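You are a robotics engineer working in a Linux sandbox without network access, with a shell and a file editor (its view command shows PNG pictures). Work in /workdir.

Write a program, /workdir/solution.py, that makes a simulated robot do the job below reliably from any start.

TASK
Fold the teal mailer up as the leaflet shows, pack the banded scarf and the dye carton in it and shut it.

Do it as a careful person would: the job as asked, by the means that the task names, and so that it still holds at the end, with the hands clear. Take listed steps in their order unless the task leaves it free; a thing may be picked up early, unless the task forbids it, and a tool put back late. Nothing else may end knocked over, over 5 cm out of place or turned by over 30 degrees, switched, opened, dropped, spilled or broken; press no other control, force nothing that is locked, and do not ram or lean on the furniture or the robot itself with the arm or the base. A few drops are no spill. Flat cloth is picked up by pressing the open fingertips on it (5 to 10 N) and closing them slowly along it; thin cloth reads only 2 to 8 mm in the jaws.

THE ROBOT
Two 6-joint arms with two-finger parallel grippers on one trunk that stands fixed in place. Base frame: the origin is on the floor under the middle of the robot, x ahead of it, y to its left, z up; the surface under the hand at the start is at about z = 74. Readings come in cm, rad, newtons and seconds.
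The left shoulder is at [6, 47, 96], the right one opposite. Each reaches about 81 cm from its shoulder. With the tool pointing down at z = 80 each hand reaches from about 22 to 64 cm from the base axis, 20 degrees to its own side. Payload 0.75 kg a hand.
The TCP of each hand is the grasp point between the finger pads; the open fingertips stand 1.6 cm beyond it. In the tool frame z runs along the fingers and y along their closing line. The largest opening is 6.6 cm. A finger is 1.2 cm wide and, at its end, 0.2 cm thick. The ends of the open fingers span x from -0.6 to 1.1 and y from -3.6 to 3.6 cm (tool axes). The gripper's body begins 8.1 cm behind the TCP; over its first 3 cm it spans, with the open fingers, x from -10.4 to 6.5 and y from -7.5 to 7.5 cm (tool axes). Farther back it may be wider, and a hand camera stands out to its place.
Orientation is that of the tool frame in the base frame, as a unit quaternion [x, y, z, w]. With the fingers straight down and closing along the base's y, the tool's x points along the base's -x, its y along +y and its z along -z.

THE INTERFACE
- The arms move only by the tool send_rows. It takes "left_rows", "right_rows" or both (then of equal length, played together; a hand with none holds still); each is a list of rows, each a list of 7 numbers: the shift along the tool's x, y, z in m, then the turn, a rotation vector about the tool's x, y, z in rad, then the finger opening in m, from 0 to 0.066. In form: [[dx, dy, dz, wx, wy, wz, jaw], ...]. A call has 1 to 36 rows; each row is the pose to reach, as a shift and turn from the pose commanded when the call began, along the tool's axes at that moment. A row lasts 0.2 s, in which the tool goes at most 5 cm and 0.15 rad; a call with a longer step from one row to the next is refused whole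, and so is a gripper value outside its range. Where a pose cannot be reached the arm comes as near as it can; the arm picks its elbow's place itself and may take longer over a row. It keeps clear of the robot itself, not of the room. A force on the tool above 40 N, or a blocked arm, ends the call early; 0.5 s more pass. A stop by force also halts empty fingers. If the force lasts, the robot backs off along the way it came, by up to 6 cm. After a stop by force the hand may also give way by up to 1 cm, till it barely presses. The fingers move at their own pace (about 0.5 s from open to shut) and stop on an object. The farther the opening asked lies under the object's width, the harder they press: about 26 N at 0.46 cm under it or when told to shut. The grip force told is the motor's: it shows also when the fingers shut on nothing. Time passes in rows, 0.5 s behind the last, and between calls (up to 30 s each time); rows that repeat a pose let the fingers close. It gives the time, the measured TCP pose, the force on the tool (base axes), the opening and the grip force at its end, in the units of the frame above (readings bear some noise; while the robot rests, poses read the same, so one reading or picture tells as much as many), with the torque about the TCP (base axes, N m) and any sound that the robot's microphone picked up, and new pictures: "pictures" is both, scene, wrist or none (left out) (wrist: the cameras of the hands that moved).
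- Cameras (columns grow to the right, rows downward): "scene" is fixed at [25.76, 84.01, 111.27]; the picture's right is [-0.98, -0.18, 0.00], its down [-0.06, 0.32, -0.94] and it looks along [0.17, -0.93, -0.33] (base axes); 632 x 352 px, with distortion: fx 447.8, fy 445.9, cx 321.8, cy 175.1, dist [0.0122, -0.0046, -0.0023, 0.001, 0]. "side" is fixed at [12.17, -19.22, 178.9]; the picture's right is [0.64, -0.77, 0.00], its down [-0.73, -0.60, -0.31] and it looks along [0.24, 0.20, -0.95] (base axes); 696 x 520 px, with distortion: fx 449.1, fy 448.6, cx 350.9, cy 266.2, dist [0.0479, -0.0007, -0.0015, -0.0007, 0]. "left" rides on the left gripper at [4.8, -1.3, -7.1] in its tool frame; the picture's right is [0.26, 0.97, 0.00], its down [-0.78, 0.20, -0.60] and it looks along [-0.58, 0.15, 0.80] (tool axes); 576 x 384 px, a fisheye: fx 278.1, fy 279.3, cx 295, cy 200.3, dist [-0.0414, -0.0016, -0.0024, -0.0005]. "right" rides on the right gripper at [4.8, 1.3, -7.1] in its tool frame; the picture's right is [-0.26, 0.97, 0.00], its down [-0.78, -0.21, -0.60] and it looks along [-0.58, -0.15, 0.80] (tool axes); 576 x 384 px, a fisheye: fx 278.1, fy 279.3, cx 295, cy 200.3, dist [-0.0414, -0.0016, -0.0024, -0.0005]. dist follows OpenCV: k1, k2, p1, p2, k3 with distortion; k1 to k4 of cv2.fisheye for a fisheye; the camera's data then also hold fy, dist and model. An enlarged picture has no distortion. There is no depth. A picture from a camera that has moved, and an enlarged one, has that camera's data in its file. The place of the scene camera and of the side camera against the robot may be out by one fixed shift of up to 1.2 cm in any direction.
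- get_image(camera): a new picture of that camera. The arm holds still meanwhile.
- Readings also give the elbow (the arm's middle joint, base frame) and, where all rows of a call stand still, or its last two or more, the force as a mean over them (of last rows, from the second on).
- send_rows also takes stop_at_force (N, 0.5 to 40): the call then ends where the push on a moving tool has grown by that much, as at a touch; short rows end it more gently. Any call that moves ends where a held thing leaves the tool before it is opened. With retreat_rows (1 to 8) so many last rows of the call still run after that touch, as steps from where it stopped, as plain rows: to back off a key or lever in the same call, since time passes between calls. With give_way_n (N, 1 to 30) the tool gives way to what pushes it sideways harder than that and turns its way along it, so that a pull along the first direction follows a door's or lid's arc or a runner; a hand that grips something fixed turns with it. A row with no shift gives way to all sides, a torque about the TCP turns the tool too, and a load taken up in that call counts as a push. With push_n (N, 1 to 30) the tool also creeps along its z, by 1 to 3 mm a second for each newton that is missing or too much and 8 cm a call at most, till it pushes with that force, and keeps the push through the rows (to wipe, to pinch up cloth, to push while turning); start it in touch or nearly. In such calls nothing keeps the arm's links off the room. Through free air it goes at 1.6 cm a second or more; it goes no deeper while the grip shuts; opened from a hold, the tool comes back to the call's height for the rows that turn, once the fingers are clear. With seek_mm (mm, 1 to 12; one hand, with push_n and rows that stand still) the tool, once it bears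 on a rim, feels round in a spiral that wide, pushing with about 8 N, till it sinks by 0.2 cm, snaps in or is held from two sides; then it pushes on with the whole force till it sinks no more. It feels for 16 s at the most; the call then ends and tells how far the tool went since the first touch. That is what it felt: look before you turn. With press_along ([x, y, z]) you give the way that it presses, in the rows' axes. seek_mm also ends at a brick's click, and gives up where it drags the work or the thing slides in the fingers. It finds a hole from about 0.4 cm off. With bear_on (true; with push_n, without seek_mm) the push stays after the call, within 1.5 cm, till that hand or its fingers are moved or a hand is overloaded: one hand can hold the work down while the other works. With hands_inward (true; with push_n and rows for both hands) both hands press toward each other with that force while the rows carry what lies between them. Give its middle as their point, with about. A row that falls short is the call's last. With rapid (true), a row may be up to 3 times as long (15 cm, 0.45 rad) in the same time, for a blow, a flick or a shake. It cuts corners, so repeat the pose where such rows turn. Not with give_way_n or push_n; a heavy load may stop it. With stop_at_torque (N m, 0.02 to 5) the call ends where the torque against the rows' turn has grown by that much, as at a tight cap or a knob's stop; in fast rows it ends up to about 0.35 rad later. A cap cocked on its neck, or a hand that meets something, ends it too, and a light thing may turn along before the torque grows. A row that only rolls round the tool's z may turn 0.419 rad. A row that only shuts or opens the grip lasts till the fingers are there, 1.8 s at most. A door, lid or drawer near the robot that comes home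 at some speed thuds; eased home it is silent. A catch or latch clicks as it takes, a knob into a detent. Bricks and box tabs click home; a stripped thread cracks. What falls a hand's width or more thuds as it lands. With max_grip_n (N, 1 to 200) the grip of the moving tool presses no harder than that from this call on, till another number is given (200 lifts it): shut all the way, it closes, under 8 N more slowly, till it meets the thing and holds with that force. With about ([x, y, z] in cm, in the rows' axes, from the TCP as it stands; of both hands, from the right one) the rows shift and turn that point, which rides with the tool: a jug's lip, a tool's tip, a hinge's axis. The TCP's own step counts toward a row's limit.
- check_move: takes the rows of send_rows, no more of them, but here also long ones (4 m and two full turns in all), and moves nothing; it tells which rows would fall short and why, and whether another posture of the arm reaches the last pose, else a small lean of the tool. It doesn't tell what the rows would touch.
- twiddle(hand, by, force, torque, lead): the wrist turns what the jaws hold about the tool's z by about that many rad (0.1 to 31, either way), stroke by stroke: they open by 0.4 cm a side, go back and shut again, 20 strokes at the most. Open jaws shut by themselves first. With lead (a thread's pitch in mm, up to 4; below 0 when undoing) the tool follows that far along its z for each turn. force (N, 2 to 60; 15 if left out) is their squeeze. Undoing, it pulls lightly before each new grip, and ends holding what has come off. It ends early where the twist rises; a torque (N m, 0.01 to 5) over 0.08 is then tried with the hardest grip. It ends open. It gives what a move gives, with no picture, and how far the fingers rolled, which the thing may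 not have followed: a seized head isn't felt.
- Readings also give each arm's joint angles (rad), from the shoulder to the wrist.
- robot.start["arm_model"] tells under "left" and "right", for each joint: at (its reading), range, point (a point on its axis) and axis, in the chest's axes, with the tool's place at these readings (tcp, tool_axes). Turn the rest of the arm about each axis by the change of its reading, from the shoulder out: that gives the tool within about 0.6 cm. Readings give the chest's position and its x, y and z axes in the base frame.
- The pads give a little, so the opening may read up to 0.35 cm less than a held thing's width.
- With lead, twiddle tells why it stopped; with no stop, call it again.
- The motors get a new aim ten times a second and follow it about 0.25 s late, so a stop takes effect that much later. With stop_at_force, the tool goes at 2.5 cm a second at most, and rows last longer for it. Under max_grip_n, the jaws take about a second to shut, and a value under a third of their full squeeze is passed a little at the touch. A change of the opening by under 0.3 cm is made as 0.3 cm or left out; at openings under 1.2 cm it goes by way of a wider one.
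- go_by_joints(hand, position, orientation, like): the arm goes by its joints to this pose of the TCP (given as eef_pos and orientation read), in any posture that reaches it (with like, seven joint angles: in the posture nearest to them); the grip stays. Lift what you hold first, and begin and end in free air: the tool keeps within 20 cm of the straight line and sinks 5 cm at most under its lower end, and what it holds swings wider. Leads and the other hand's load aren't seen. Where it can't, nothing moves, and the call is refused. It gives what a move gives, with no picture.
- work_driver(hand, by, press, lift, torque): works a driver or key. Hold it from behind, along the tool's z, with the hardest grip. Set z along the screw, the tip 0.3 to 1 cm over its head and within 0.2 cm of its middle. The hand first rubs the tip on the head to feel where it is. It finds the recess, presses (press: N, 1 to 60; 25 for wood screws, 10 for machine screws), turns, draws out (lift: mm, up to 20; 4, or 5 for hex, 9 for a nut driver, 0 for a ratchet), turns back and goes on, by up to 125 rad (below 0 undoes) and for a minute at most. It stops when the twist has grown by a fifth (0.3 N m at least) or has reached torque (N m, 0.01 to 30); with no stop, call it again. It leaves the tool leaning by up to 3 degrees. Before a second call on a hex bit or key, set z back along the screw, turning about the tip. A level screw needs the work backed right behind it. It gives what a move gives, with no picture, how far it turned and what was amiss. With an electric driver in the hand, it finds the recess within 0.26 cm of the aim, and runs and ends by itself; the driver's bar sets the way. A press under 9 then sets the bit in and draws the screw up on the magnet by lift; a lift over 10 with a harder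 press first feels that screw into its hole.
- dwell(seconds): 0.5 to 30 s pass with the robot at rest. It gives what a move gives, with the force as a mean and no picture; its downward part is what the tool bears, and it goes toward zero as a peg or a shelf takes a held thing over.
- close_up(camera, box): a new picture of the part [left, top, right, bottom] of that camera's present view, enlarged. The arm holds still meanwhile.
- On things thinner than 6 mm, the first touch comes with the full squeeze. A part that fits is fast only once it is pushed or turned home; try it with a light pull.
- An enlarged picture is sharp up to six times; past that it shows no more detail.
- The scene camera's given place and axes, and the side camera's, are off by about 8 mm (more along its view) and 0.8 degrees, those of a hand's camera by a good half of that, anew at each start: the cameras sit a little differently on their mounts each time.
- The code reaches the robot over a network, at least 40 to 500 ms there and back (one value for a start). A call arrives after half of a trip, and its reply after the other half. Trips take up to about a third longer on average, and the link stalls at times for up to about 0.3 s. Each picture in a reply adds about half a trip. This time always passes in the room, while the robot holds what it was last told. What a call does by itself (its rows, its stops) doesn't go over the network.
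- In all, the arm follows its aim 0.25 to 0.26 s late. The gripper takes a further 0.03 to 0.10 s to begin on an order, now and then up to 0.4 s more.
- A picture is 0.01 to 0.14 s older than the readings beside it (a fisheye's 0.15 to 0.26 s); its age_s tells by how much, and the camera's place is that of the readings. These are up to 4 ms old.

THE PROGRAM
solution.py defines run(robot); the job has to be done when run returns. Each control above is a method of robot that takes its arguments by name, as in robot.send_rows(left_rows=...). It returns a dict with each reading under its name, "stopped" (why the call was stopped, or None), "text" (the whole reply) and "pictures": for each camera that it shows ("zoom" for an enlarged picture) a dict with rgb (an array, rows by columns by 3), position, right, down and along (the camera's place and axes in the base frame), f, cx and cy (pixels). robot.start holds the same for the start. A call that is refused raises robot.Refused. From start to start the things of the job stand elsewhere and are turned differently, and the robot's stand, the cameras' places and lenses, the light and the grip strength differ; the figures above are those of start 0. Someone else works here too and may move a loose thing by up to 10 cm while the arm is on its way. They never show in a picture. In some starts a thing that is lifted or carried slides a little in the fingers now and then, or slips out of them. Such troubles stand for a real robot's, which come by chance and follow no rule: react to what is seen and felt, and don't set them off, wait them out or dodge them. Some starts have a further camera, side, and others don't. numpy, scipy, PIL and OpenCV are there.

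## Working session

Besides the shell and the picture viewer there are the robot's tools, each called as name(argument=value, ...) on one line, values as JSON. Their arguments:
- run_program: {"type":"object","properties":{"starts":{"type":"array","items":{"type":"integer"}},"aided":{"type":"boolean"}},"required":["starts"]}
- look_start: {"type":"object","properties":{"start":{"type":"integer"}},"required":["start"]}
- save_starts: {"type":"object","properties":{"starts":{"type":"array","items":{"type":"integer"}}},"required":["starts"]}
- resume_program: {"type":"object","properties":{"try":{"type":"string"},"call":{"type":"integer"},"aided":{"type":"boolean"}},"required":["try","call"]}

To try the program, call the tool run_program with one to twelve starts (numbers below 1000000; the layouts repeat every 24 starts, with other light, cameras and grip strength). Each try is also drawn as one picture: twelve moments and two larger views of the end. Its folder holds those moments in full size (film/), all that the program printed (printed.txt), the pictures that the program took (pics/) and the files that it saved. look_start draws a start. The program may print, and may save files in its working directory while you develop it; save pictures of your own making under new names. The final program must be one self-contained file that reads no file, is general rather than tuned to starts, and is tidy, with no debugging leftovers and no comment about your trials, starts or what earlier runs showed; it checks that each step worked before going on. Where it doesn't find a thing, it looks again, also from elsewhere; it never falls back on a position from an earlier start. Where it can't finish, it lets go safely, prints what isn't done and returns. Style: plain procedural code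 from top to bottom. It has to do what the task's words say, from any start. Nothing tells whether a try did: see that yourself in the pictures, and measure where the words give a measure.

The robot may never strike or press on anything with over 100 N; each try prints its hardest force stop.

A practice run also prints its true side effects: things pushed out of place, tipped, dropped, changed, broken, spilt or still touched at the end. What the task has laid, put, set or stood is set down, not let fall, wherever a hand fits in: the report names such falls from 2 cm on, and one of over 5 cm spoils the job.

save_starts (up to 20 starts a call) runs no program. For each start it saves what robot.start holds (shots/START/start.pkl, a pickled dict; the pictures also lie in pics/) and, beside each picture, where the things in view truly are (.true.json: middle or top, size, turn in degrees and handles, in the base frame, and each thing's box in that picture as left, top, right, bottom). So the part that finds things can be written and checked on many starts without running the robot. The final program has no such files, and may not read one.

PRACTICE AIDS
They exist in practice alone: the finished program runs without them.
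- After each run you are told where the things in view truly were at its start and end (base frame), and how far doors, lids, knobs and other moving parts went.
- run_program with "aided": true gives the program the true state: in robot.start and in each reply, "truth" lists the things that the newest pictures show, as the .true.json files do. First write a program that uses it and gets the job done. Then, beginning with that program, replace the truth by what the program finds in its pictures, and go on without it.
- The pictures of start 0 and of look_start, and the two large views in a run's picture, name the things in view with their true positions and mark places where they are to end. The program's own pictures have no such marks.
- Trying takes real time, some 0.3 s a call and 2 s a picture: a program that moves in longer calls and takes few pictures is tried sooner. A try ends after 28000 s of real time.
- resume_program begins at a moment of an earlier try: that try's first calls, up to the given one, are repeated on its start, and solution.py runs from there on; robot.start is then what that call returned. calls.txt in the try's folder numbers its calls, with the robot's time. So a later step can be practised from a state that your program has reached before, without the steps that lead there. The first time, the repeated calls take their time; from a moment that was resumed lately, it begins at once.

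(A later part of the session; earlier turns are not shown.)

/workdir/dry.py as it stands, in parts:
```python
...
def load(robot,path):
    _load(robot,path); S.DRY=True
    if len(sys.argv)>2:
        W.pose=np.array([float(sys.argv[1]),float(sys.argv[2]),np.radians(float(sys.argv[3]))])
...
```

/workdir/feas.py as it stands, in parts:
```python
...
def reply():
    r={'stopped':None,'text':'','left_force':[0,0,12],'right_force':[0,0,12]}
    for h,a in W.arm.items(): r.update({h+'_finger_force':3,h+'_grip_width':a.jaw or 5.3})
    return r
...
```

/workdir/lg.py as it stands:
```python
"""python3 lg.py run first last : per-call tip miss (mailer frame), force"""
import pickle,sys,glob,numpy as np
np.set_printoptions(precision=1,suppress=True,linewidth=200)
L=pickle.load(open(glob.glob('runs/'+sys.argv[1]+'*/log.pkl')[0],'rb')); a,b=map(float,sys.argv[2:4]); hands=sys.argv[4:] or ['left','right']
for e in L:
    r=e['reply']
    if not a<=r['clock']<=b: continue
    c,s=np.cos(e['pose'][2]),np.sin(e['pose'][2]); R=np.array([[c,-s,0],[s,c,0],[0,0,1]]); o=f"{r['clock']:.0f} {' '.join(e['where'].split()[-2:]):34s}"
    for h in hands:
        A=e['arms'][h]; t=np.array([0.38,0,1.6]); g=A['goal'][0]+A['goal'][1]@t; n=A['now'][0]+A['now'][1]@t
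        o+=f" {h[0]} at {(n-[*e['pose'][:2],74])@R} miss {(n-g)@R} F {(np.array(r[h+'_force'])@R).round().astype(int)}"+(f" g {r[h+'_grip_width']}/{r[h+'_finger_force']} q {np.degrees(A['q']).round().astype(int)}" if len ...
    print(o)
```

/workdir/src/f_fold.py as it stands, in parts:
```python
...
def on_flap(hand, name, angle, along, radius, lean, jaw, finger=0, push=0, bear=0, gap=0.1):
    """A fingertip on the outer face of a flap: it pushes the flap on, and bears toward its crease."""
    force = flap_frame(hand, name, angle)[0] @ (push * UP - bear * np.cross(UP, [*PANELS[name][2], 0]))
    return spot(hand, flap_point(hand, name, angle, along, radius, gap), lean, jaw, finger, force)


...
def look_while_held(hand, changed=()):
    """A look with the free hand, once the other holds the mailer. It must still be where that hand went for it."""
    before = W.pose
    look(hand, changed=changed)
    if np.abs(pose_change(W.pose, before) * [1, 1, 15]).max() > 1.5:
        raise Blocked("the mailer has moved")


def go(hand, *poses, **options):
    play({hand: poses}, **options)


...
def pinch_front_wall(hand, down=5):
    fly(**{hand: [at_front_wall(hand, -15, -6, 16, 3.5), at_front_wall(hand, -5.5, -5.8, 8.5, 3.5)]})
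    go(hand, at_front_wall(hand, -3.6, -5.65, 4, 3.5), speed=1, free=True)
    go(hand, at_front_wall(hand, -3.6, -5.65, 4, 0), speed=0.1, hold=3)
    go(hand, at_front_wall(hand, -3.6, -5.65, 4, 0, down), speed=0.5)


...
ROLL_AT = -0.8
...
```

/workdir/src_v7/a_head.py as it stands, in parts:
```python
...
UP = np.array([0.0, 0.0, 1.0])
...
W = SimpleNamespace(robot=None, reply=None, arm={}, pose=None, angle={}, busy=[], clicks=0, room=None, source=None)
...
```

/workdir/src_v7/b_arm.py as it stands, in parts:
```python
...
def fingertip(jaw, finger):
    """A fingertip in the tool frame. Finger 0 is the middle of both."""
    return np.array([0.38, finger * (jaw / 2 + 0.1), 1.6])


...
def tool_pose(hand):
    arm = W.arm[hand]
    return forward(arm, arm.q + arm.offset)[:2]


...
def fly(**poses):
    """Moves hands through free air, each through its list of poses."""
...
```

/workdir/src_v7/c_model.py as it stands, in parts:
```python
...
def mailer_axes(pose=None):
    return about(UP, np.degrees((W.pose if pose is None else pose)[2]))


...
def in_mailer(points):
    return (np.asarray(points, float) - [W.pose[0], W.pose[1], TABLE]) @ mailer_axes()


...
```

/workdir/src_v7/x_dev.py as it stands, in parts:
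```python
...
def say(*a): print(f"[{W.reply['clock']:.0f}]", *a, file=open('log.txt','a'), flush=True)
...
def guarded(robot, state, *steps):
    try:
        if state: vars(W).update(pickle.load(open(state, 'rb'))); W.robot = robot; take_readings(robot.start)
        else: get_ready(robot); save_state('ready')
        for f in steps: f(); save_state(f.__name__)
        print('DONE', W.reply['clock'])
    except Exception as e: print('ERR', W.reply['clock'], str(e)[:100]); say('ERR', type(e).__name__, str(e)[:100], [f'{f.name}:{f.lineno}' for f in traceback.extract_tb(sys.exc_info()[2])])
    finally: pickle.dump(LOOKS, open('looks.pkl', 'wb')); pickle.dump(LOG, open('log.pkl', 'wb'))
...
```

```bash
cd /workdir; cat src/g_stage.py; grep -n "HALF =" src/*.py; python3 lg.py 079_start57 28 80; python3 lg.py 079_start59 28 60
```

```text
# ---------------------------------------------------------------- getting ready, and keeping the mailer in reach

VIEWS = (((-14, 2, 14), (30, 5, 90)), ((-10, -2, 9), (-20, 25, 40)), ((-14, 2, 8), (90, 25, 30)), ((-13, -3, 9), (-35, 28, -20)),
         ((-13, -2, 7), (-20, 30, 70)), ((-13, 2, 7), (30, 10, 10)), ((-14, 0, 6), (100, 20, 80)))
CELLS = np.stack(np.meshgrid(np.arange(0, 80, 0.25), np.arange(-70, 70, 0.25), indexing="ij"), -1)


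def overhead(x, y, height, tilt=0, facing=0):
    """A pose in the base frame, with the open fingertips at x, y and the camera facing that azimuth."""
    rot = leaning(facing, tilt, facing)
    return Pose(np.array([x, y, TABLE + height]) - rot @ fingertip(OPEN, 0), rot, OPEN)


def find_blank():
    """Looks over the table from several places until the flat blank is in view."""
    for left, right in ((24, -12), (38, -2), (8, -28)):
        fly(left=[overhead(36, left, 26, -5, -50)], right=[overhead(36, right, 26, -5, 50)])
        W.pose, score = search_pose(pictures(*HANDS))
        for hand in HANDS:
            fit_mount(hand)
        if score > 0.45:
            return
    raise Stuck("the teal mailer is not to be seen")


def calibrate(views):
    """Learns the joints' offsets and the blank's pose from views of the blank; begins again if they disagree."""
    for _ in range(3):
        seen = []
        for point, lean in views:
            fly(**{hand: [viewpoint(hand, point, lean)] for hand in HANDS})
            seen += filter(None, map(sight_blank, HANDS, pictures(*HANDS)))
            counts = [sum(view[0] == hand for view in seen) for hand in HANDS]
            error = fit_arms(seen) if min(counts) else np.inf
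        if min(counts) >= 2 and error < 0.25:
            return
        find_blank()
    raise Stuck("the hands cannot be placed against the mailer")


def survey(*places):
    """Pictures of the table from above, with the right hand at each of these y and the left hand beside it."""
    cams = []
    for y in places:
        fly(left=[overhead(33, y + 44, 26, -10)], right=[overhead(33, y, 26, -10)])
        cams += pictures(*HANDS)
    return cams


def map_table(cams):
    """For each cell of the table, how far it is to the nearest thing other than the mailer."""
    votes = np.zeros(CELLS.shape[:2])
    for cam in cams:
        taken = np.where(np.logical_or(*colours(cam)), -1.0, cam["rgb"].max(2) > 70)
        votes += pick(taken, project(cam, np.dstack([CELLS, np.full(votes.shape, TABLE + 0.6)])))
    beside = (np.abs(in_mailer(np.dstack([CELLS, votes]))[..., :2]) > (10, 7)).any(2)
    things = cv2.morphologyEx(np.uint8((votes > 0) & (CELLS[..., 0] > 27) & beside), cv2.MORPH_OPEN, np.ones((5, 5)))
    things = cv2.morphologyEx(things, cv2.MORPH_CLOSE, np.ones((17, 17)))
    W.room = (cv2.distanceTransform(1 - things, cv2.DIST_L2, 5) - cv2.distanceTransform(things, cv2.DIST_L2, 5)) / 4


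def crowding(points, pose, margin=1.2):
    """How far the worst of these points of the mailer's frame comes nearer than margin to other things."""
    return max(0, margin - sample(W.room, 4 * (in_world(points, pose)[:, :2] - CELLS[0, 0])[:, ::-1]).min())


def footprint():
    """Points along the edges of the mailer's panels that are low enough to meet things on the table."""
    points = folded({name: np.vstack([np.linspace([*a, 0], [*b, 0], 8) for a, b in zip(p[3], p[3][1:] + p[3][:1])])
                     for name, p in PANELS.items()}, W.angle)
    return points[points[:, 2] < 3.2]


def best_stage(yaw, points):
    """The pose of the mailer nearest to where both hands work best, with the table free at these points of its frame."""
    poses = [np.array([x, y, np.radians(yaw + d)]) for x in (36.5, 35.5) for y in np.arange(6, 23.0) for d in (0, -5, 5)]
    return min(poses, key=lambda p: 10 * crowding(points, p) + p[1] + abs(p[0] - 36.5) + 0.6 * abs(np.degrees(p[2]) - yaw))


def next_leg(goal):
    """The end of the first straight slide on a way to goal that keeps clear of other things."""
    points, change = footprint(), pose_change(goal, W.pose)
    margin = 2.5 - crowding(points, goal, 2.5)

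    def cost(via):
        legs = np.vstack([np.linspace(W.pose, via, 8)[1:], np.linspace(via, W.pose + change, 8)[1:]])
        detour = np.linalg.norm((via - W.pose) * [1, 1, 15]) + np.linalg.norm((W.pose + change - via) * [1, 1, 15])
        return sum(crowding(points, pose, margin) ** 2 for pose in legs) + 0.3 * detour + 1.5 * (via != W.pose + change).any()
    vias = [W.pose + change] + [np.array([x, y, W.pose[2] + part * change[2]]) for x in range(31, 42, 2) for y in range(6, 27, 3)
                                for part in (0, 0.5, 1)]
    step = min((via for via in vias if np.abs((via - W.pose) * [1, 1, 15]).max() > 0.7), key=cost) - W.pose
    return W.pose + step / np.ceil(abs(step[2]) / 0.6 + 1e-9)


def drag_blank(goal):
    """Presses the fingertips of both hands on panels that lie flat, and slides the mailer to goal."""
    if max(W.angle.values()) < 20:
        points = np.vstack([SURFACE[name] for name in PANELS if name.endswith(("inner", "ear", "wing", "tuck"))])
    else:
        points = np.array([(s * x, 0, HALF) for s in (-1, 1) for x in (17.5, 19, 20.5)])
    places = {}
    for hand in HANDS:
        ideal = 37, (W.pose[1] + goal[1]) / 2 - 21 * SIDE[hand]
        misses = [np.linalg.norm(in_world(points, pose)[:, :2] - ideal, axis=1) for pose in (W.pose, goal)]
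        places[hand] = points[np.maximum(*misses).argmin()]

    def at(hand, pose, height, down=0, pull=0):
        point = in_world([*places[hand][:2], 0.4 + height], pose)
        way = in_world(places[hand], goal) - in_world(places[hand])
        dx, dy, _ = point - W.arm[hand].point[0]
        away = np.degrees(np.arctan2(dy, dx))
        rot = leaning(away, np.clip(np.hypot(dx, dy) - 36, 0, 35), away)
        return Pose(point - rot @ fingertip(0, 0), rot, 0, pull * way / max(np.linalg.norm(way), 0.5) - down * UP)
    fly(**{hand: [at(hand, W.pose, 10), at(hand, W.pose, 2)] for hand in HANDS})
    play({hand: [at(hand, W.pose, 0.5)] for hand in HANDS}, speed=0.7, free=True)
    play({hand: [at(hand, W.pose, 0), at(hand, W.pose, 0, 4)] for hand in HANDS}, speed=0.4)
    play({hand: [at(hand, pose, 0, 4, 2.5) for pose in np.linspace(W.pose, goal, 5)[[0, 0, 1, 2, 3, 4]]] for hand in HANDS},
         speed=0.8, hold=2, push_n=8, press_along=unit(sum(-arm.goal[1][2] for arm in W.arm.values())).tolist())
    for arm in W.arm.values():
        arm.lost = True
    play({hand: [at(hand, goal, 0), at(hand, goal, 3)] for hand in HANDS}, speed=1.5)
    play({hand: [at(hand, goal, 12)] for hand in HANDS})
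    W.pose = goal


def slide_box(goal):
    """Takes the box by its front wall and slides it to goal."""
    hand = "left" if W.pose[1] + goal[1] > 16 else "right"
    pinch_front_wall(hand, 0)
    go(hand, *[carried(present(hand), pose) for pose in np.linspace(W.pose, goal, 5)[1:]], speed=0.8, spin=0.04, hold=2)
    W.pose = goal
    free_front_wall(hand)


def stage(yaw, reach, slack=(1.8, 2.2, 0.11)):
    """Slides the mailer to where the next step can be done, with the table free to reach cm on its right."""
    for _ in range(8):
        points = np.vstack([footprint(), [(reach, y, 0) for y in range(-7, 8)], [(reach - 3, y, 0) for y in range(-12, 13)]])
        goal = best_stage(yaw, points)
        if ((np.abs(pose_change(goal, W.pose)) < slack).all() and W.pose[1] < 23
                and crowding(points, W.pose) < crowding(points, goal) + 0.9):
            return
        flat = max(W.angle[hand + " outer"] + W.angle[hand + " inner"] for hand in HANDS) < 12
        try:
            (drag_blank if flat else slide_box)(next_leg(goal))
        except Blocked:
            back_off()
        look(*HANDS)
    raise Stuck("the mailer does not slide into reach")


src/c_model.py:4:HALF = 0.15
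29 survey:1253 fly:297                l at [-5.6  4.1 25.9] miss [-0.1  0.1 -0.1] F [5 9 3] r at [38.7  4.3 25.9] miss [ 0.2 -0.2 -0.1] F [10 -9 -4]
30 survey:1254 pictures:517           l at [-5.8  4.1 25.9] miss [-0.3  0.2 -0.1] F [ 4 10  2] r at [38.5  4.5 26. ] miss [ 0. -0. -0.] F [ 11 -10  -5]
34 drag_blank:1322 fly:297            l at [-21.3   3.8   2.4] miss [-0.2 -0.1 -0. ] F [0 0 5] r at [19.6  3.9  2.4] miss [ 0.1  0.  -0. ] F [-3  2  3]
35 stage:1353 drag_blank:1323         l at [-21.3   3.8   0.9] miss [-0.2 -0.   0. ] F [0 0 5] r at [19.4  3.8  0.9] miss [-0.1 -0.   0. ] F [-2  0  5]
37 stage:1353 drag_blank:1324         l at [-21.3   3.7   0.4] miss [-0.2 -0.1 -0. ] F [-1  2 20] r at [19.3  4.   0.5] miss [-0.2  0.1  0.1] F [-1  0 12]
39 stage:1353 drag_blank:1325         l at [-19.6   5.2   0.4] miss [-7.9 -6.  -0. ] F [2 3 1] r at [21.1  5.6  0.5] miss [-7.9 -6.2  0.1] F [1 1 2]
40 back_off:1553 attempt:1546         l at [-19.8   5.3   0.4] miss [-0.2  0.1 -0. ] F [-2  5  3] r at [20.9  5.3  0.5] miss [-0.2 -0.3  0. ] F [0 0 0]
41 back_off:1555 attempt:1546         l at [-19.8   5.    4.3] miss [-0.2 -0.3 -0.1] F [ 0 -1 -7] r at [20.9  5.3  0.5] miss [-0.2 -0.3  0. ] F [0 0 1]
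43 back_off:1555 attempt:1546         l at [-19.8   5.   11.3] miss [-0.2 -0.3 -0.1] F [-1 -1 -8] r at [20.9  5.3  0.5] miss [-0.2 -0.3  0. ] F [1 1 0]
44 back_off:1553 attempt:1546         l at [-19.8   5.   11.4] miss [-0.2 -0.3 -0. ] F [ 1  0 -7] r at [20.9  5.2  0.5] miss [-0.2 -0.4  0. ] F [ 8 -3  0]
45 back_off:1555 attempt:1546         l at [-19.9   5.1  11.5] miss [-0.2 -0.1  0.1] F [ 0 -3 -6] r at [22.5  4.5  3.6] miss [-0.  -0.4 -0.5] F [-12   6  -6]
47 back_off:1555 attempt:1546         l at [-19.9   5.1  11.6] miss [-0.3 -0.1  0.2] F [-1 -1 -6] r at [22.2  4.5 10.9] miss [-0.3 -0.3 -0.2] F [-1  0 -6]
48 fly:296 anchor:255                 l at [-19.8   5.3  11.7] miss [-0.2  0.1  0.3] F [ 0 -2 -6] r at [22.1  4.5 11.2] miss [-0.4 -0.3  0. ] F [-1  1 -7]
48 fly:296 anchor:255                 l at [-19.8   5.3  11.7] miss [-0.2  0.1  0.3] F [ 0 -2 -6] r at [22.2  4.7 11.3] miss [-0.3 -0.2  0.1] F [ 1  0 -7]
52 look:807 fly:297                   l at [-12.4   4.1  18.2] miss [ 0.1 -0.   0.2] F [ 0 -1 -7] r at [23.5  4.2 18.2] miss [-0.1  0.1  0.2] F [15 -8 -3]
53 look:808 pictures:517              l at [-12.4   4.1  18.3] miss [0.1 0.  0.3] F [ 0  3 -5] r at [23.5  4.1 18. ] miss [-0.1  0.1  0. ] F [14 -9 -2]
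60 drag_blank:1322 fly:297            l at [-21.3   3.8   2.5] miss [-0.2 -0.   0.1] F [0 3 4] r at [19.6  4.   2.4] miss [ 0.1  0.2 -0. ] F [-2  1  5]
62 stage:1353 drag_blank:1323         l at [-21.3   3.7   0.8] miss [-0.2 -0.2 -0.1] F [-1 -2  5] r at [19.7  3.9  0.7] miss [ 0.2 -0.  -0.2] F [ 7 -2  5]
63 stage:1353 drag_blank:1324         l at [-21.3   3.7   0.4] miss [-0.2 -0.2 -0. ] F [-2 -2 16] r at [19.4  3.9  0.5] miss [-0.1 -0.   0.1] F [ 4 -2 14]
68 stage:1353 drag_blank:1325         l at [-13.3  10.    0.4] miss [-0.2 -0.1 -0. ] F [-7 -8 13] r at [26.3 11.6  0.6] miss [-1.2  0.3  0.2] F [-15   3  10]
69 stage:1353 drag_blank:1329         l at [-13.   10.    3.3] miss [ 0.1 -0.1 -0.1] F [-2 -1 -7] r at [27.1 11.6  1.8] miss [-0.4  0.4 -1.6] F [-10   7  -7]
70 stage:1353 drag_blank:1330         l at [-12.9  10.   12.5] miss [ 0.2 -0.1  0.1] F [ 0 -2 -7] r at [27.2 11.5 10.7] miss [-0.3  0.3 -1.7] F [ 0 -1 -6]
71 fly:296 anchor:255                 l at [-20.9   3.8  12.5] miss [ 0.2 -0.1  0.1] F [ 0 -1 -6] r at [19.2  4.2 10.9] miss [-0.3  0.3 -1.5] F [ 1  1 -6]
72 fly:296 anchor:255                 l at [-20.9   3.8  12.5] miss [ 0.2 -0.1  0.1] F [ 0 -3 -6] r at [19.4  4.  12.5] miss [-0.1  0.1  0.1] F [ 0  1 -7]
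76 look:807 fly:297                   l at [-17.9  -1.1  18.1] miss [ 0.1 -0.1  0.1] F [ 2  7 -2] r at [17.9 -1.  18.1] miss [-0.1 -0.   0.1] F [13 -8 -3]
76 look:808 pictures:517              l at [-17.9  -1.1  18. ] miss [ 0.1 -0.1  0. ] F [ 3  8 -2] r at [17.8 -1.  18.1] miss [-0.2 -0.   0.1] F [11 -9 -2]
30 survey:1253 fly:297                l at [-7.6  1.4 25.7] miss [-0.1  0.1 -0.3] F [6 9 3] r at [36.3 -3.1 25.8] miss [ 0.  -0.1 -0.2] F [ 10 -11  -6]
30 survey:1254 pictures:517           l at [-7.7  1.3 25.7] miss [-0.2  0.  -0.3] F [6 7 1] r at [36.2 -3.  26. ] miss [-0.1  0.  -0. ] F [ 6 -5 -3]
34 drag_blank:1322 fly:297            l at [-21.2   3.8   2.3] miss [-0.1 -0.1 -0.1] F [2 1 5] r at [19.5  1.9  2.2] miss [-0.  -0.  -0.2] F [-1  2  3]
36 stage:1353 drag_blank:1323         l at [-21.3   3.9   0.9] miss [-0.2  0.  -0. ] F [-1  1  5] r at [19.4  1.8  0.8] miss [-0.1 -0.1 -0.1] F [-2  2  3]
37 stage:1353 drag_blank:1324         l at [-21.2   3.9   0.3] miss [-0.1  0.  -0.1] F [1 2 8] r at [19.4  1.7  0.3] miss [-0.1 -0.1 -0.1] F [ 1 -1 12]
40 stage:1353 drag_blank:1325         l at [-18.7   7.3   0.3] miss [-1.8 -2.3 -0.1] F [2 6 2] r at [21.8  3.4  0.4] miss [-1.6 -0.2 -0. ] F [1 0 4]
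41 back_off:1553 attempt:1546         l at [-18.7   7.3   0.3] miss [-0.  0.  0.] F [2 0 0] r at [21.7  3.5  0.4] miss [-0.1  0.1  0.1] F [1 0 2]
42 back_off:1555 attempt:1546         l at [-18.8   7.    4.1] miss [-0.1 -0.3 -0.2] F [-1 -2 -7] r at [21.7  3.5  0.4] miss [-0.1  0.1  0.1] F [1 0 1]
44 back_off:1555 attempt:1546         l at [-18.8   7.1  11.2] miss [-0.1 -0.1 -0.1] F [ 1  0 -6] r at [21.7  3.5  0.4] miss [-0.1  0.1  0.1] F [0 1 1]
45 back_off:1553 attempt:1546         l at [-18.8   7.1  11.3] miss [-0.1 -0.1 -0. ] F [ 0  0 -7] r at [21.7  3.5  0.4] miss [-0.1  0.1  0.1] F [ 2 -1  0]
46 back_off:1555 attempt:1546         l at [-18.8   7.1  11.3] miss [-0.1 -0.1 -0. ] F [ 1  1 -7] r at [23.3  2.3  3.3] miss [ 0.2 -0.1 -0.7] F [-12  10  -6]
48 back_off:1555 attempt:1546         l at [-18.7   7.2  11.4] miss [-0.  -0.   0.1] F [-1  1 -6] r at [23.   2.4 10.7] miss [-0.1  0.  -0.3] F [ 0 -1 -7]
49 fly:296 anchor:255                 l at [-18.7   7.3  11.5] miss [-0.   0.1  0.2] F [-1 -2 -7] r at [23.   2.4 10.8] miss [-0.1 -0.  -0.2] F [ 0  0 -6]
50 fly:296 anchor:255                 l at [-18.7   7.3  11.5] miss [-0.   0.1  0.2] F [ 0 -1 -7] r at [22.9  2.5 11.3] miss [-0.2  0.1  0.3] F [-3  2 -6]
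53 look:807 fly:297                   l at [-14.4   0.1  18.1] miss [ 0.1 -0.1  0.1] F [ 3 10 -2] r at [21.4  0.2 18.2] miss [-0.1  0.   0.2] F [ 17 -14  -5]
54 look:808 pictures:517              l at [-14.3   0.   18.1] miss [ 0.1 -0.1  0.1] F [ 3  9 -2] r at [21.4  0.1 18.3] miss [-0.2 -0.   0.3] F [ 1 -1  3]
```

View /workdir/runs/079_start57/film.png

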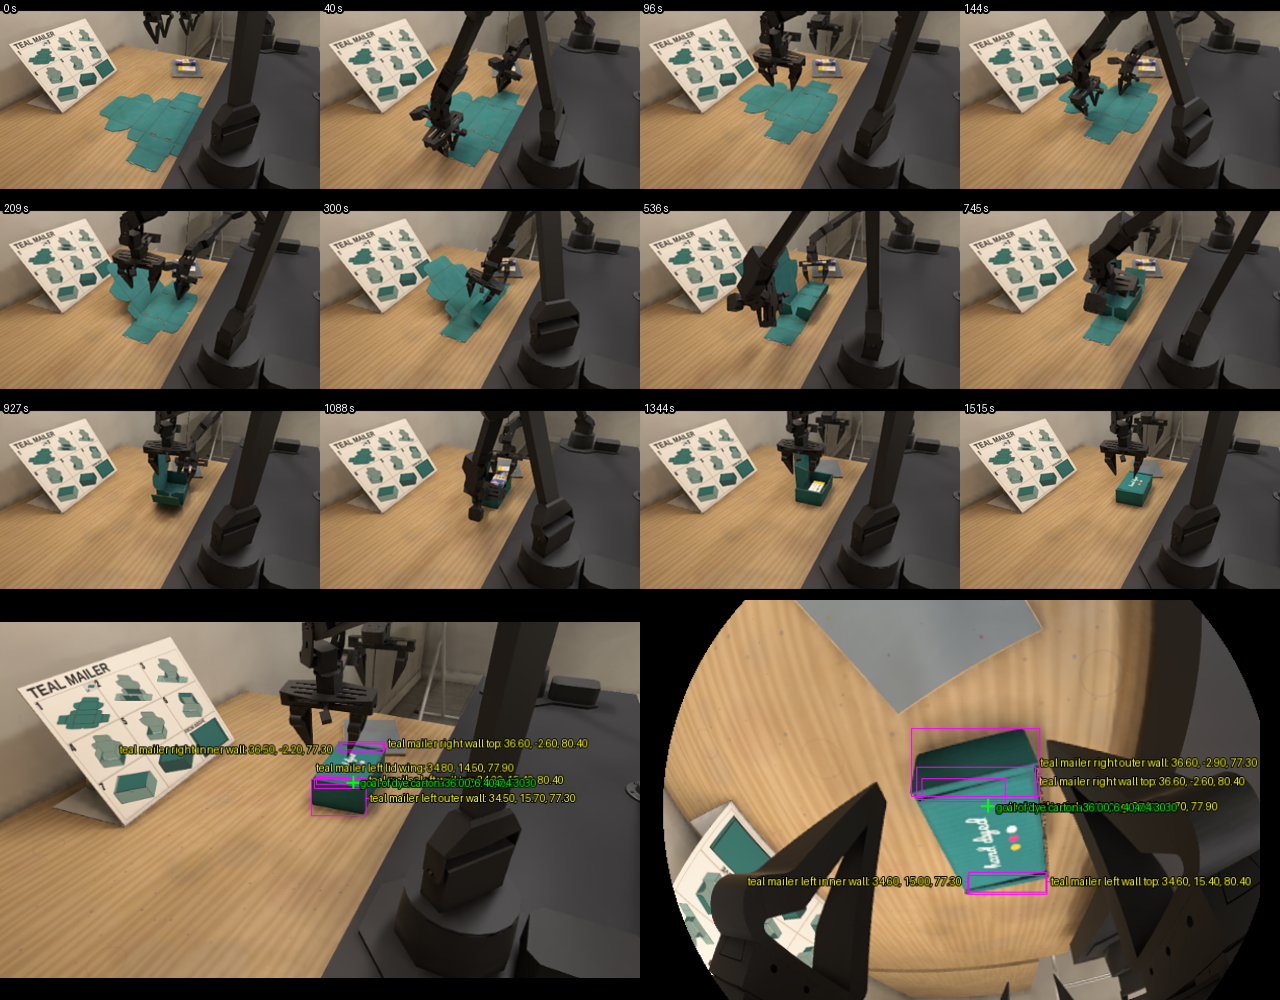

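```bash
cd /workdir; ls -d runs/07* | tr '\n' ' '; echo; for d in runs/07[3-9]*; do grep -H "stopped in row" $d/log.txt 2>/dev/null | sed 's/: the force on the tool passed/ F/; s/(the readings.*//' | grep TEXT | cut -c6-170; done; grep -n "" runs/079_start58/calls.txt | awk 'NR%1==0' | grep -E " (74[0-2]|9[23][0-9])\.[0-9]" | cut -c1-120
```

```text
runs/070_start4 runs/071_start11 runs/071_start15 runs/071_start3 runs/072_start0 runs/072_start15 runs/072_start16 runs/072_start20 runs/072_start3 runs/072_start7 runs/073_start24 runs/073_start25 runs/073_start26 runs/073_start27 runs/073_start28 runs/073_start29 runs/073_start30 runs/073_start31 runs/073_start32 runs/073_start33 runs/073_start34 runs/073_start35 runs/074_start25 runs/075_start25 runs/076_start25 runs/077_start36 runs/077_start37 runs/077_start38 runs/077_start39 runs/077_start40 runs/077_start41 runs/077_start42 runs/077_start43 runs/077_start44 runs/077_start45 runs/077_start46 runs/077_start47 runs/079_start48 runs/079_start49 runs/079_start50 runs/079_start51 runs/079_start52 runs/079_start53 runs/079_start54 runs/079_start55 runs/079_start56 runs/079_start57 runs/079_start58 runs/079_start59 
073_start25/log.txt:[811]   TEXT fold_sides/latch_side/squeeze_side stopped in row 14 (right hand) F its limit at 40 N 
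073_start25/log.txt:[859]   TEXT fold_sides/latch_side/squeeze_side stopped in row 14 (right hand) F its limit at 40 N 
073_start25/log.txt:[908]   TEXT fold_sides/latch_side/squeeze_side stopped in row 14 (right hand) F its limit at 40 N 
073_start30/log.txt:[848]   TEXT fold_sides/latch_side/roll_side stopped in row 9 (left hand): the held thing left the tool; the commanded pose is now the measured o
073_start33/log.txt:[38]   TEXT get_ready/stage/drag_blank stopped in row 5 (left hand) F its limit at 40 N 
073_start34/log.txt:[673]   TEXT fold_sides/latch_side/roll_side stopped in row 9 (right hand): the held thing left the tool; the commanded pose is now the measured 
073_start35/log.txt:[772]   TEXT fold_sides/latch_side/squeeze_side stopped in row 4 (right hand) F its limit at 40 N 
073_start35/log.txt:[818]   TEXT fold_sides/latch_side/squeeze_side stopped in row 3 (right hand) F its limit at 40 N 
073_start35/log.txt:[889]   TEXT fold_sides/latch_side/squeeze_side stopped in row 14 (right hand) F its limit at 40 N 
074_start25/log.txt:[726]   TEXT fold_sides/latch_side/squeeze_side stopped in row 10 (right hand): the held thing left the tool; the commanded pose is now the measu
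074_start25/log.txt:[799]   TEXT fold_sides/latch_side/squeeze_side/squeeze_side stopped in row 5 (right hand) F its limit at 40 N 
074_start25/log.txt:[846]   TEXT fold_sides/latch_side/squeeze_side/squeeze_side stopped in row 5 (right hand) F its limit at 40 N 
074_start25/log.txt:[922]   TEXT fold_sides/latch_side/squeeze_side/squeeze_side stopped in row 4 (right hand) F its limit at 40 N 
075_start25/log.txt:[832]   TEXT fold_sides/latch_side/squeeze_side stopped in row 5 (right hand) F its limit at 40 N 
075_start25/log.txt:[880]   TEXT fold_sides/latch_side/squeeze_side stopped in row 6 (right hand) F its limit at 40 N 
075_start25/log.txt:[927]   TEXT fold_sides/latch_side/squeeze_side stopped in row 6 (right hand) F its limit at 40 N 
076_start25/log.txt:[740]   TEXT step2 stopped in row 2 (right hand): the held thing left the tool; the commanded pose is now the measured one
077_start36/log.txt:[723]   TEXT fold_sides/latch_side/roll_side stopped in row 9 (right hand): the held thing left the tool; the commanded pose is now the measured 
077_start38/log.txt:[808]   TEXT fold_sides/latch_side/roll_side stopped in row 9 (right hand): the held thing left the tool; the commanded pose is now the measured 
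077_start40/log.txt:[964]   TEXT fold_sides/latch_side/squeeze_side stopped in row 2 (right hand) F its limit at 40 N 
077_start45/log.txt:[935]   TEXT fold_sides/latch_side/roll_side stopped in row 9 (left hand): the held thing left the tool; the commanded pose is now the measured o
077_start46/log.txt:[66]   TEXT get_ready/stage/drag_blank stopped in row 8 (left hand) F its limit at 40 N 
077_start46/log.txt:[1099]   TEXT fold_sides/latch_side/roll_side stopped in row 9 (left hand): the held thing left the tool; the commanded pose is now the measured 
079_start50/log.txt:[769]   TEXT fold_sides/latch_side/roll_side stopped in row 9 (right hand): the held thing left the tool; the commanded pose is now the measured 
079_start50/log.txt:[939]   TEXT fold_sides/latch_side/roll_side stopped in row 9 (left hand): the held thing left the tool; the commanded pose is now the measured o
079_start51/log.txt:[994]   TEXT fold_sides/latch_side/roll_side stopped in row 9 (left hand): the held thing left the tool; the commanded pose is now the measured o
079_start52/log.txt:[1024]   TEXT fold_sides/lift_side/loosen_side/lift_edge stopped in row 20 (left hand) F its limit at 40 N 
079_start55/log.txt:[798]   TEXT fold_sides/latch_side/roll_side stopped in row 9 (right hand): the held thing left the tool; the commanded pose is now the measured 
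079_start55/log.txt:[962]   TEXT fold_sides/latch_side/roll_side stopped in row 9 (left hand): the held thing left the tool; the commanded pose is now the measured o
079_start57/log.txt:[39]   TEXT get_ready/stage/drag_blank stopped in row 7 (left hand) F its limit at 40 N 
079_start57/log.txt:[972]   TEXT fold_sides/latch_side/roll_side stopped in row 9 (left hand): the held thing left the tool; the commanded pose is now the measured o
079_start58/log.txt:[968]   TEXT fold_sides/lift_side/loosen_side/lift_edge stopped in row 20 (left hand) F its limit at 40 N 
079_start58/log.txt:[1012]   TEXT fold_sides/lift_side/loosen_side/lift_edge stopped in row 18 (left hand) F its limit at 40 N 
079_start58/log.txt:[1056]   TEXT fold_sides/lift_side/loosen_side/lift_edge stopped in row 20 (left hand) F its limit at 40 N 
079_start58/log.txt:[1137]   TEXT fold_sides/lift_side/loosen_side/lift_edge stopped in row 23 (left hand) F its limit at 40 N 
079_start59/log.txt:[40]   TEXT get_ready/stage/drag_blank stopped in row 11 (left hand) F its limit at 40 N 
079_start59/log.txt:[956]   TEXT fold_sides/latch_side/roll_side stopped in row 9 (left hand): the held thing left the tool; the commanded pose is now the measured o
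261:261 740.2 s send_rows
262:262 741.0 s send_rows
330:330 920.9 s send_rows
331:331 922.9 s send_rows
332:332 929.5 s send_rows
333:333 930.3 s send_rows
334:334 939.3 s send_rows
```

```bash
cd /workdir; cat src/c_model.py src/e_track.py; cat exp/e53.py exp/e54.py build.sh ed.py
```

```text
# ---------------------------------------------------------------- the mailer
# Its frame: origin in the middle of the bottom, x to the right side wall, y to the lid.

HALF = 0.15


def mirrored(half):
    return half + [(-x, y) for x, y in half[::-1]]


def make_panels():
    """name: (parent, point on the crease, direction of the crease, outline in the flat blank)"""
    ear = [(9.0, 5.97), (13.76, 5.97), (14.17, 6.4), (14.17, 10.09), (11.68, 11.49), (9.0, 11.66)]
    notch = [(0.0, -10.8), (0.55, -10.94), (0.95, -11.33), (1.1, -11.86)]
    corner = [(7.7, 26.28), (7.55, 27.05), (7.09, 27.78), (6.33, 28.29), (5.62, 28.44)]
    wing = [(8.22, 12.23), (9.02, 12.32), (9.9, 12.68), (10.76, 13.27), (11.76, 14.26), (12.65, 15.39),
            (13.52, 16.78), (13.52, 20.25), (8.22, 22.13)]
    panels = {
        "base": (None, None, None, mirrored([(9.33, -5.65), (9.33, 5.65)])),
        "front": ("base", (0, -5.65), (-1, 0), mirrored(notch + [(9.0, -11.86), (9.0, -5.65)])[:-1]),
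        "back": ("base", (0, 5.65), (1, 0), mirrored([(9.0, 5.65), (9.0, 11.96)])),
        "lid": ("back", (0, 11.96), (1, 0), mirrored([(8.22, 11.96), (8.22, 22.86)])),
        "tuck": ("lid", (0, 22.86), (1, 0), mirrored([(7.7, 22.86)] + corner))}
    for hand, s in SIDE.items():
        for name, parent, x, outline in (
                ("outer", "base", 9.33, [(9.33, -5.75), (15.63, -5.75), (15.63, 5.75), (9.33, 5.75)]),
                ("top", hand + " outer", 15.63, [(15.63, -5.33), (16.3, -5.32), (16.3, 5.32), (15.63, 5.33)]),
                ("inner", hand + " top", 16.3, [(16.3, -5.32), (22.3, -5.03), (22.3, 5.03), (16.3, 5.32)]),
                ("front ear", "front", 9.0, [(x, -y) for x, y in ear[::-1]]),
                ("back ear", "back", 9.0, ear),
                ("wing", "lid", 8.22, wing)):
            panels[hand + " " + name] = (parent, (s * x, 0), (0, -s), [(s * a, b) for a, b in outline][::s])
    return panels


PANELS = make_panels()
SLOTS = [[(x - 0.25, y - 1.2), (x - 0.25, y + 1.2), (x + 0.25, y + 1.2), (x + 0.25, y - 1.2)]
         for x in (-8.65, 8.65) for y in (-2.96, 2.96)]


def mailer_axes(pose=None):
    return about(UP, np.degrees((W.pose if pose is None else pose)[2]))


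def in_world(points, pose=None):
    """Base-frame place of points given in the mailer's frame, with z from the table."""
    pose = W.pose if pose is None else pose
    return np.asarray(points, float) @ mailer_axes(pose).T + [pose[0], pose[1], TABLE]


def in_mailer(points):
    return (np.asarray(points, float) - [W.pose[0], W.pose[1], TABLE]) @ mailer_axes()


def panel_frames(angle):
    """For each panel, the turn and shift that take it from the flat blank to its place at these crease angles."""
    frames = {}
    for name, (parent, point, direction, _) in PANELS.items():
        rot, shift = frames.get(parent, (np.eye(3), np.zeros(3)))
        if parent and angle.get(name, 0):
            step, pivot = about([*direction, 0], angle[name]), np.array([*point, HALF])
            rot, shift = rot @ step, shift + rot @ (pivot - step @ pivot)
        frames[name] = rot, shift
    return frames


def on_panel(name, point, angle):
    rot, shift = panel_frames(angle)[name]
    return rot @ point + shift


def flat_outline():
    """Points on the cut edges of the flat blank's upper face, and the outward normals there."""
    outlines = [np.array(p[3], np.float32) for p in PANELS.values()]
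    points, normals = [], []
    for i, outline in enumerate(outlines + [np.array(s) for s in SLOTS]):
        for a, b in zip(outline, np.roll(outline, -1, 0)):
            length = np.linalg.norm(b - a)
            normal = np.array([b[1] - a[1], a[0] - b[0]]) / length
            for s in np.arange(0.2, length - 0.19, 0.25) if length > 0.6 else []:
                q = a + (b - a) * s / length
                on_tab = abs(q[0]) > 22.2 and 1.6 < abs(q[1]) < 4.3
                beside = tuple(map(float, q + 0.08 * normal))
                joined = i < len(outlines) and any(cv2.pointPolygonTest(o, beside, False) >= 0 for o in outlines)
                if not on_tab and not joined:
                    points.append([*q, 2 * HALF])
                    normals.append([*normal, 0])
    return np.array(points), np.array(normals)


FLAT_POINTS, FLAT_NORMALS = flat_outline()


def surface_points(name, step=2.0):
    """A grid of points on a panel of the flat blank, clear of its edges."""
    outline = np.array(PANELS[name][3], np.float32)
    low, high = outline.min(0), outline.max(0)
    grid = [(x, y) for x in np.arange(low[0] + 1.2, high[0], step) for y in np.arange(low[1] + 1.2, high[1], step)]
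    return np.array([(x, y, HALF) for x, y in grid if cv2.pointPolygonTest(outline, (float(x), float(y)), True) > 0.9]).reshape(-1, 3)


SURFACE = {name: surface_points(name) for name in PANELS}


def folded(points, angle):
    """Where the points of each panel lie in the mailer's frame at these crease angles."""
    return np.vstack([points[name] @ rot.T + shift for name, (rot, shift) in panel_frames(angle).items()])


def pose_change(goal, start):
    """The shift and the shortest turn from one pose of the mailer to another."""
    d = np.asarray(goal, float) - start
    return np.array([d[0], d[1], (d[2] + np.pi) % (2 * np.pi) - np.pi])


# ---------------------------------------------------------------- following the mailer while it is folded

NAMES = list(PANELS)
FLAP_SHAPES = ((0, 0, 0), (0, 8, 20), (18, 4, 20), (35, 4, 21), (50, 8, 25), (45, 30, 35), (52, 55, 58), (52, 72, 10), (90, 90, 90))


def make_edges():
    """A map of the flat blank's panels, 0.1 cm a pixel; points on their outlines, with normal, panel and whether cut."""
    labels, found = np.full((640, 640), -1, np.int32), []
    shapes = [(i, PANELS[name][3]) for i, name in enumerate(NAMES)] + [(-1, slot) for slot in SLOTS]
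    for i, outline in shapes:
        cv2.fillPoly(labels, [np.int32((np.array(outline) * 10 + 320) * 16)], i, shift=4)
    for i, outline in shapes:
        for a, b in zip(np.array(outline), np.roll(outline, -1, 0)):
            length = np.linalg.norm(b - a)
            normal = np.array([b[1] - a[1], a[0] - b[0]]) / length
            for q in np.linspace(a, b, 2 * int(length / 0.45) + 1)[1::2]:
                if not (abs(q[0]) > 22.2 and 1.6 < abs(q[1]) < 4.3):
                    beside = labels[tuple(np.rint((q + 0.12 * normal) * 10 + 320).astype(int)[::-1])]
                    found.append(([*q, HALF], [*normal, 0], max(i, 0), beside in (-1, max(i, 0))))
    return labels, *map(np.array, zip(*found))


LABELS, EDGE_POINT, EDGE_NORMAL, EDGE_PANEL, EDGE_CUT = make_edges()


def hangs_on(name, crease):
    return name == crease or name != "base" and hangs_on(PANELS[name][0], crease)


MOVES = np.array([[hangs_on(name, crease) for crease in NAMES] for name in NAMES])
RIMS = [np.vstack([np.linspace([*a, z], [*b, z], 1 + int(np.hypot(*np.subtract(a, b)) / 2.5), endpoint=False)
                   for a, b in zip(p[3], p[3][1:] + p[3][:1])]) for p in PANELS.values() for z in (HALF,)]


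def prepared(cam):
    """The camera with what the fit needs: how teal each pixel is, and whether it is card (1), hand (0) or neither (-1)."""
    rgb = cv2.GaussianBlur(cam["rgb"].astype(np.float32), (0, 0), 0.7)
    card = colours(cam)[0]
    dark = cv2.morphologyEx(np.uint8((rgb.max(2) < 70) & ~card), cv2.MORPH_OPEN, np.ones((5, 5)))
    known = cv2.erode(1 - dark, np.ones((7, 7)), borderValue=0)
    return dict(cam, teal=np.clip(rgb[..., 1] - rgb[..., 0], 0, None), known=known, sign=known * (2.0 * card - 1))


def world_frames(state):
    """Turns and shifts of all panels in the base frame. A state is the pose, then the crease angles in degrees."""
    rots, shifts = map(np.array, zip(*panel_frames(dict(zip(NAMES, state[3:]))).values()))
    return mailer_axes(state) @ rots, in_world(shifts, state)


def first_hit(rots, shifts, eye, points, skip=None):
    """How far behind each point its line of sight meets a panel; below 0 the point is hidden."""
    start, way = np.einsum("pi,pij->pj", eye - shifts, rots)[:, None], (points - eye) @ rots
    t = (HALF - start[..., 2]) / (way[..., 2] + 1e-9)
    u, v = (np.clip((start[..., k] + t * way[..., k]) * 10 + 320.5, 0, 639).astype(int) for k in (0, 1))
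    panel = np.arange(len(NAMES))[:, None]
    return (np.where((LABELS[v, u] == panel) & (panel != skip) & (t > 0), t, np.inf).min(0) - 1) * np.linalg.norm(points - eye, axis=1)


def match_edges(cam, rots, shifts, reach):
    """For each edge point at which the teal must end: place, panel, miss in pixels (nan: not found), and its gradient."""
    eye, rot = cam["position"], rots[EDGE_PANEL]
    middle, normal, face = np.einsum("nij,nj->ni", rot, EDGE_POINT) + shifts[EDGE_PANEL], np.einsum("nij,nj->ni", rot, EDGE_NORMAL), rot[..., 2]
    view, along = (eye - middle) / np.linalg.norm(eye - middle, axis=1)[:, None], np.cross(face, normal)
    side = np.sign(np.sum(face * view, 1))[:, None]
    out = np.cross(along, view) * side
    out /= np.linalg.norm(out, axis=1)[:, None]
    behind = first_hit(rots, shifts, eye, middle + 0.35 * out)
    use = (first_hit(rots, shifts, eye, middle - 0.3 * normal, EDGE_PANEL) > -0.1) & (
        np.isinf(behind) | EDGE_CUT & (behind > 0.3) & (np.sum(normal * view, 1) > 0.3))
    points = (middle + HALF * np.where(EDGE_CUT[:, None], side * face, out))[use]
    uv, n = edge_normals(cam, points, along[use], out[use])
    seen, strength = find_drop(cam["teal"], uv, n, reach, 0.5)
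    miss = np.where((strength > 6) & (pick(cam["known"], seen) > 0), np.sum((seen - uv) * n, 1), np.nan)
    gradient = np.stack([np.sum((project(cam, points + d) - uv) * n, 1) for d in np.eye(3) / 100], 1) * 100
    keep = pick(cam["known"], uv) > 0
    return points[keep], EDGE_PANEL[use][keep], miss[keep], gradient[keep]


def refine(cams, state, slack, reaches):
    """Moves the state so that the model's edges fall on those seen. Slack tells how freely each of its numbers moves."""
    prior = state
    for reach in reaches:
        rots, shifts = world_frames(state)
        points, panel, miss, gradient = map(np.concatenate, zip(*[match_edges(cam, rots, shifts, reach) for cam in cams]))
        axes = np.array([UP] + [rot @ [*PANELS[name][2], 0] * np.pi / 180 for name, rot in zip(NAMES[1:], rots[1:])])
        pivots = np.array([rot @ [*(PANELS[name][1] or (0, 0)), HALF] for name, rot in zip(NAMES, rots)]) + shifts
        turns = (np.cross(points, gradient) @ axes.T - gradient @ np.cross(axes, pivots).T) * MOVES[panel]
        jac = np.column_stack([gradient[:, :2], turns[:, 0], 0 * miss, turns[:, 1:]])
        jac, miss, step = np.nan_to_num(jac[np.isfinite(miss)]), miss[np.isfinite(miss)], np.zeros(len(state))
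        for _ in range(3):
            weighted = jac.T / (1 + ((miss - jac @ step) / (0.3 * reach)) ** 2) / (3 * reach)
            step = np.linalg.solve(weighted @ jac + np.diag(slack ** -2.0), weighted @ miss + (prior - state) / slack ** 2)
        state = state + step
    return state


def agreement(cams, state):
    """How well the mailer in this state explains the pictures, by the area it covers and by its edges."""
    rots, shifts = world_frames(state)
    total, points = 0, np.vstack([rim @ rot.T + shift for rim, rot, shift in zip(RIMS, rots, shifts)])
    for cam in cams:
        mask = np.zeros(cam["sign"].shape, np.uint8)
        for rim in np.split(np.int32(project(cam, points) * 4), np.cumsum([len(rim) for rim in RIMS])[:-1]):
            cv2.fillPoly(mask, [rim], 1, shift=2)
        total += cam["sign"][mask > 0].sum() / 25
        total += np.sum(np.nan_to_num(1.5 / (1 + (match_edges(cam, rots, shifts, 4)[2] / 2.5) ** 4)) - 0.5)
    return total


def with_angles(state, names, angles):
    state = state.copy()
    state[[3 + NAMES.index(name) for name in names]] = angles
    return state


def side_flap(hand):
    return [f"{hand} {part}" for part in ("outer", "top", "inner")]


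def settled(state):
    """The state within what the box allows: a rolled-in side wall holds its ears square and the walls near upright."""
    angle = dict(zip(NAMES, state[3:]))
    for hand in HANDS:
        if angle[hand + " outer"] > 82 and sum(angle[name] for name in side_flap(hand)) > 255:
            state = with_angles(state, side_flap(hand) + [hand + " front ear", hand + " back ear"], 90)
            state = with_angles(state, ["front", "back"], np.clip([angle["front"], angle["back"]], 85, 92))
    return with_angles(state, ["lid"], min(angle["lid"], 91))


def search_creases(cams, state, creases, gain):
    """Tries other angles for these creases, one after the other, and takes those that agree better by gain."""
    groups = [([name], np.arange(-12, 115, 9)) for name in NAMES[1:] if not name.endswith(("outer", "top", "inner"))]
    groups += [(side_flap(hand), FLAP_SHAPES) for hand in HANDS]
    if W.angle["tuck"] > 30:
        groups.append((["lid", "tuck"], [(lid, 90) for lid in (60, 70, 80, 90)]))
    for names, shapes in groups:
        if names[0] in creases:
            slack = with_angles(np.full(len(state), 1e-4), names, 15)
            tries = sorted((settled(with_angles(state, names, shape)) for shape in shapes), key=lambda s: -agreement(cams, s))
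            best = max((settled(refine(cams, s, slack, (8, 4))) for s in tries[:3]), key=lambda s: agreement(cams, s))
            if agreement(cams, best) > agreement(cams, state) + gain:
                state = best
    return state


def track(cams, changed=()):
    """Brings the mailer's pose and crease angles up to date from pictures. The changed creases may stand at any angle."""
    cams, angles = [prepared(cam) for cam in cams], [W.angle[name] for name in NAMES]
    rigid, slack = (np.r_[3, 3, 0.2, np.full(len(NAMES), degrees)] for degrees in (1e-4, 3))
    found = []
    for pose in (W.pose, W.pose + pose_change(search_pose(cams)[0], W.pose)):
        state = search_creases(cams, refine(cams, np.r_[pose, angles], rigid, (20, 12, 6)), changed, 2)
        found.append(settled(refine(cams, state, with_angles(slack, changed, 10), (10, 6, 4, 3))))
    state = found[int(agreement(cams, found[1]) > agreement(cams, found[0]) + 15)]
    if len(cams) > 1:
        state = settled(refine(cams, search_creases(cams, state, NAMES, 8), slack, (6, 4, 3)))
    W.pose, W.angle = state[:3], dict(zip(NAMES, state[3:]))


def run(robot):
    W.bias = np.zeros(3)
    guarded(robot,'/workdir/runs/073_start25/fold_ears.state',fold_sides,pack_goods,shut_box)
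def step1():
    hand='right'; flap=side_flap(hand)
    fold(lift_side, [hand], {flap[0]: 20}, flap, -90, 24)
    stage(-90, 12.5)
    pinch_front_wall('left')
    look_while_held(hand)
def step2():
    hand='right'
    def astride(angles, outer, inner):
        a = flap_point(hand, "left outer", curl(*angles), ROLL_AT, outer)
        b = flap_point(hand, "left inner", curl(*angles), ROLL_AT, inner)
        tilt = np.degrees(np.arctan2((b - a)[2], (b - a)[0]))
        return spot(hand, b, across(tilt), min(np.linalg.norm(b - a) - 0.2, OPEN), 1)
    def at(z, jaw, down=0):
        return spot(hand, (max(jaw, 1) / 2 - 9.5, ROLL_AT, z), across(0), jaw, force=(0, 0, -down))
    probe('start')
    roll_side(hand); probe('rolled')
    go(hand, astride((90, 88, 45), 3.0, 3.2), speed=0.5); probe('astride1')
    go(hand, astride((90, 88, 55), 2.0, 4.6), speed=0.5); probe('astride2')
    low, grip = 1.6, 12
    go(hand, at(low + 0.2, 2.6), speed=0.2); probe('2.6')
    go(hand, at(low, 2.0), speed=0.2); probe('2.0')
    go(hand, at(low + 0.2, 1.4), speed=0.2); probe('1.4')
    go(hand, at(low + 0.5, 0.5), speed=0.2, hold=2); probe('0.5')
    go(hand, at(low + 0.5, 1.3), at(2.5, 1.3), speed=0.4, hold=2); probe('reopen')
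    go(hand, at(2.5, 0), hold=6, max_grip_n=grip); probe('shut')
    go(hand, at(0.9, 0, 5), speed=0.3, hold=2); probe('down')
    W.robot.close_up(camera='left', box=[150,60,450,300])
def run(robot):
    W.bias = np.zeros(3)
    guarded(robot,'/workdir/runs/073_start25/fold_ears.state',step1,step2)
#!/bin/bash
# usage: build.sh exp.py
cd /workdir; cat src/[a-w]_*.py src/x_dev.py $1 > solution.py; python3 -c "import ast;ast.parse(open('solution.py').read())"
def sub(f,a,b,n=1):
    f=f if '/' in f or f.endswith('.py') else [g for g in __import__('glob').glob('src/'+f+'_*.py')][0]
    s=open(f).read(); assert s.count(a)>=1,(f,a); open(f,'w').write(s.replace(a,b) if n==0 else s.replace(a,b,n))
```

```bash
cd /workdir; cat > mkstate.py <<'EOF'
"""python3 mkstate.py RUN base.state clock clicks out : W as it was just after the look that ended at clock"""
import pickle,sys,numpy as np
run,base,clock,clicks,out=sys.argv[1:6]; clock=float(clock); d='runs/'+run+'/'
S=pickle.load(open(d+base,'rb')); L=pickle.load(open(d+'log.pkl','rb')); K=pickle.load(open(d+'looks.pkl','rb'))
e=min(L,key=lambda e:abs(e['reply']['clock']-clock)); nxt=[k for k in K if k['clock']>clock+0.3 and k['kind']=='track'][0]
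for h,a in S['arm'].items():
    A=e['arms'][h]
    for k in ('goal','force','jaw','q','offset','lead','command'): setattr(a,k,A[k])
    a.way=np.full(6,0.5)
S['pose']=nxt['pose']; S['angle']=nxt['angle']; S['clicks']=int(clicks)
pickle.dump(S,open(out,'wb')); print(e['reply']['clock'],e['where'],S['pose'],{k:round(v) for k,v in S['angle'].items()})
EOF
python3 mkstate.py 079_start58 fold_ears.state 930.3 2 /workdir/runs/079_start58/left.state
cat > exp/e55.py <<'EOF'
def show(label, hand='left'):
    a = W.arm[hand]; p, rot = tool_pose(hand); t = fingertip(W.reply[hand+'_grip_width'], -1)
    say(label, 'outer tip', in_mailer(p+rot@t).round(2), 'F', (np.array(W.reply[hand+'_force'])@mailer_axes()).round(), 'g', W.reply[hand+'_grip_width'], W.reply[hand+'_finger_force'])
def step1():
    hand='left'; name='left inner'; lean=(0,5,-85)
    def beside(gap, height, down=0, bear=0):
        pose = on_flap(hand, name, 0, ROLL_AT, 6.0 + gap, lean, 6.0, -1, bear=bear, gap=-height)
        return pose._replace(force=pose.force - down * UP)
    pinch_front_wall('right'); look_while_held(hand)
    fly(**{hand: [beside(0.7, 8), beside(0.7, 2.5)]})
    for down in (2, 0, 1, 3):
        say('DOWN', down)
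        go(hand, beside(0.7, 0.6), speed=0.7, free=True); show('above')
        go(hand, beside(0.7, 0, down), speed=0.15); show('touch')
        go(hand, beside(0, 0, down), speed=0.15); show('slid')
        go(hand, beside(0, 0, down, 3), speed=0.15); show('bear3')
        go(hand, beside(0, 0, 0, 3), speed=0.15); show('bear3 down0')
        go(hand, beside(0, 0, 0, 6), speed=0.15); show('bear6 down0')
        go(hand, beside(0.7, 0, 0), beside(0.7, 2.5), speed=0.4)
def run(robot):
    W.bias = np.zeros(3)
    guarded(robot,'/workdir/runs/079_start58/left.state',step1)
EOF
./build.sh exp/e55.py
```

```text
930.3 fold_sides:1610 stage:1356 look:808 pictures:517 [36.5781006   5.99297929 -1.40247545] {'base': 0, 'front': 91, 'back': 88, 'lid': 2, 'tuck': -1, 'left outer': -1, 'left top': 2, 'left inner': 1, 'left front ear': 99, 'left back ear': 102, 'left wing': -1, 'right outer': 90, 'right top': 90, 'right inner': 90, 'right front ear': 90, 'right back ear': 90, 'right wing': -2}
```

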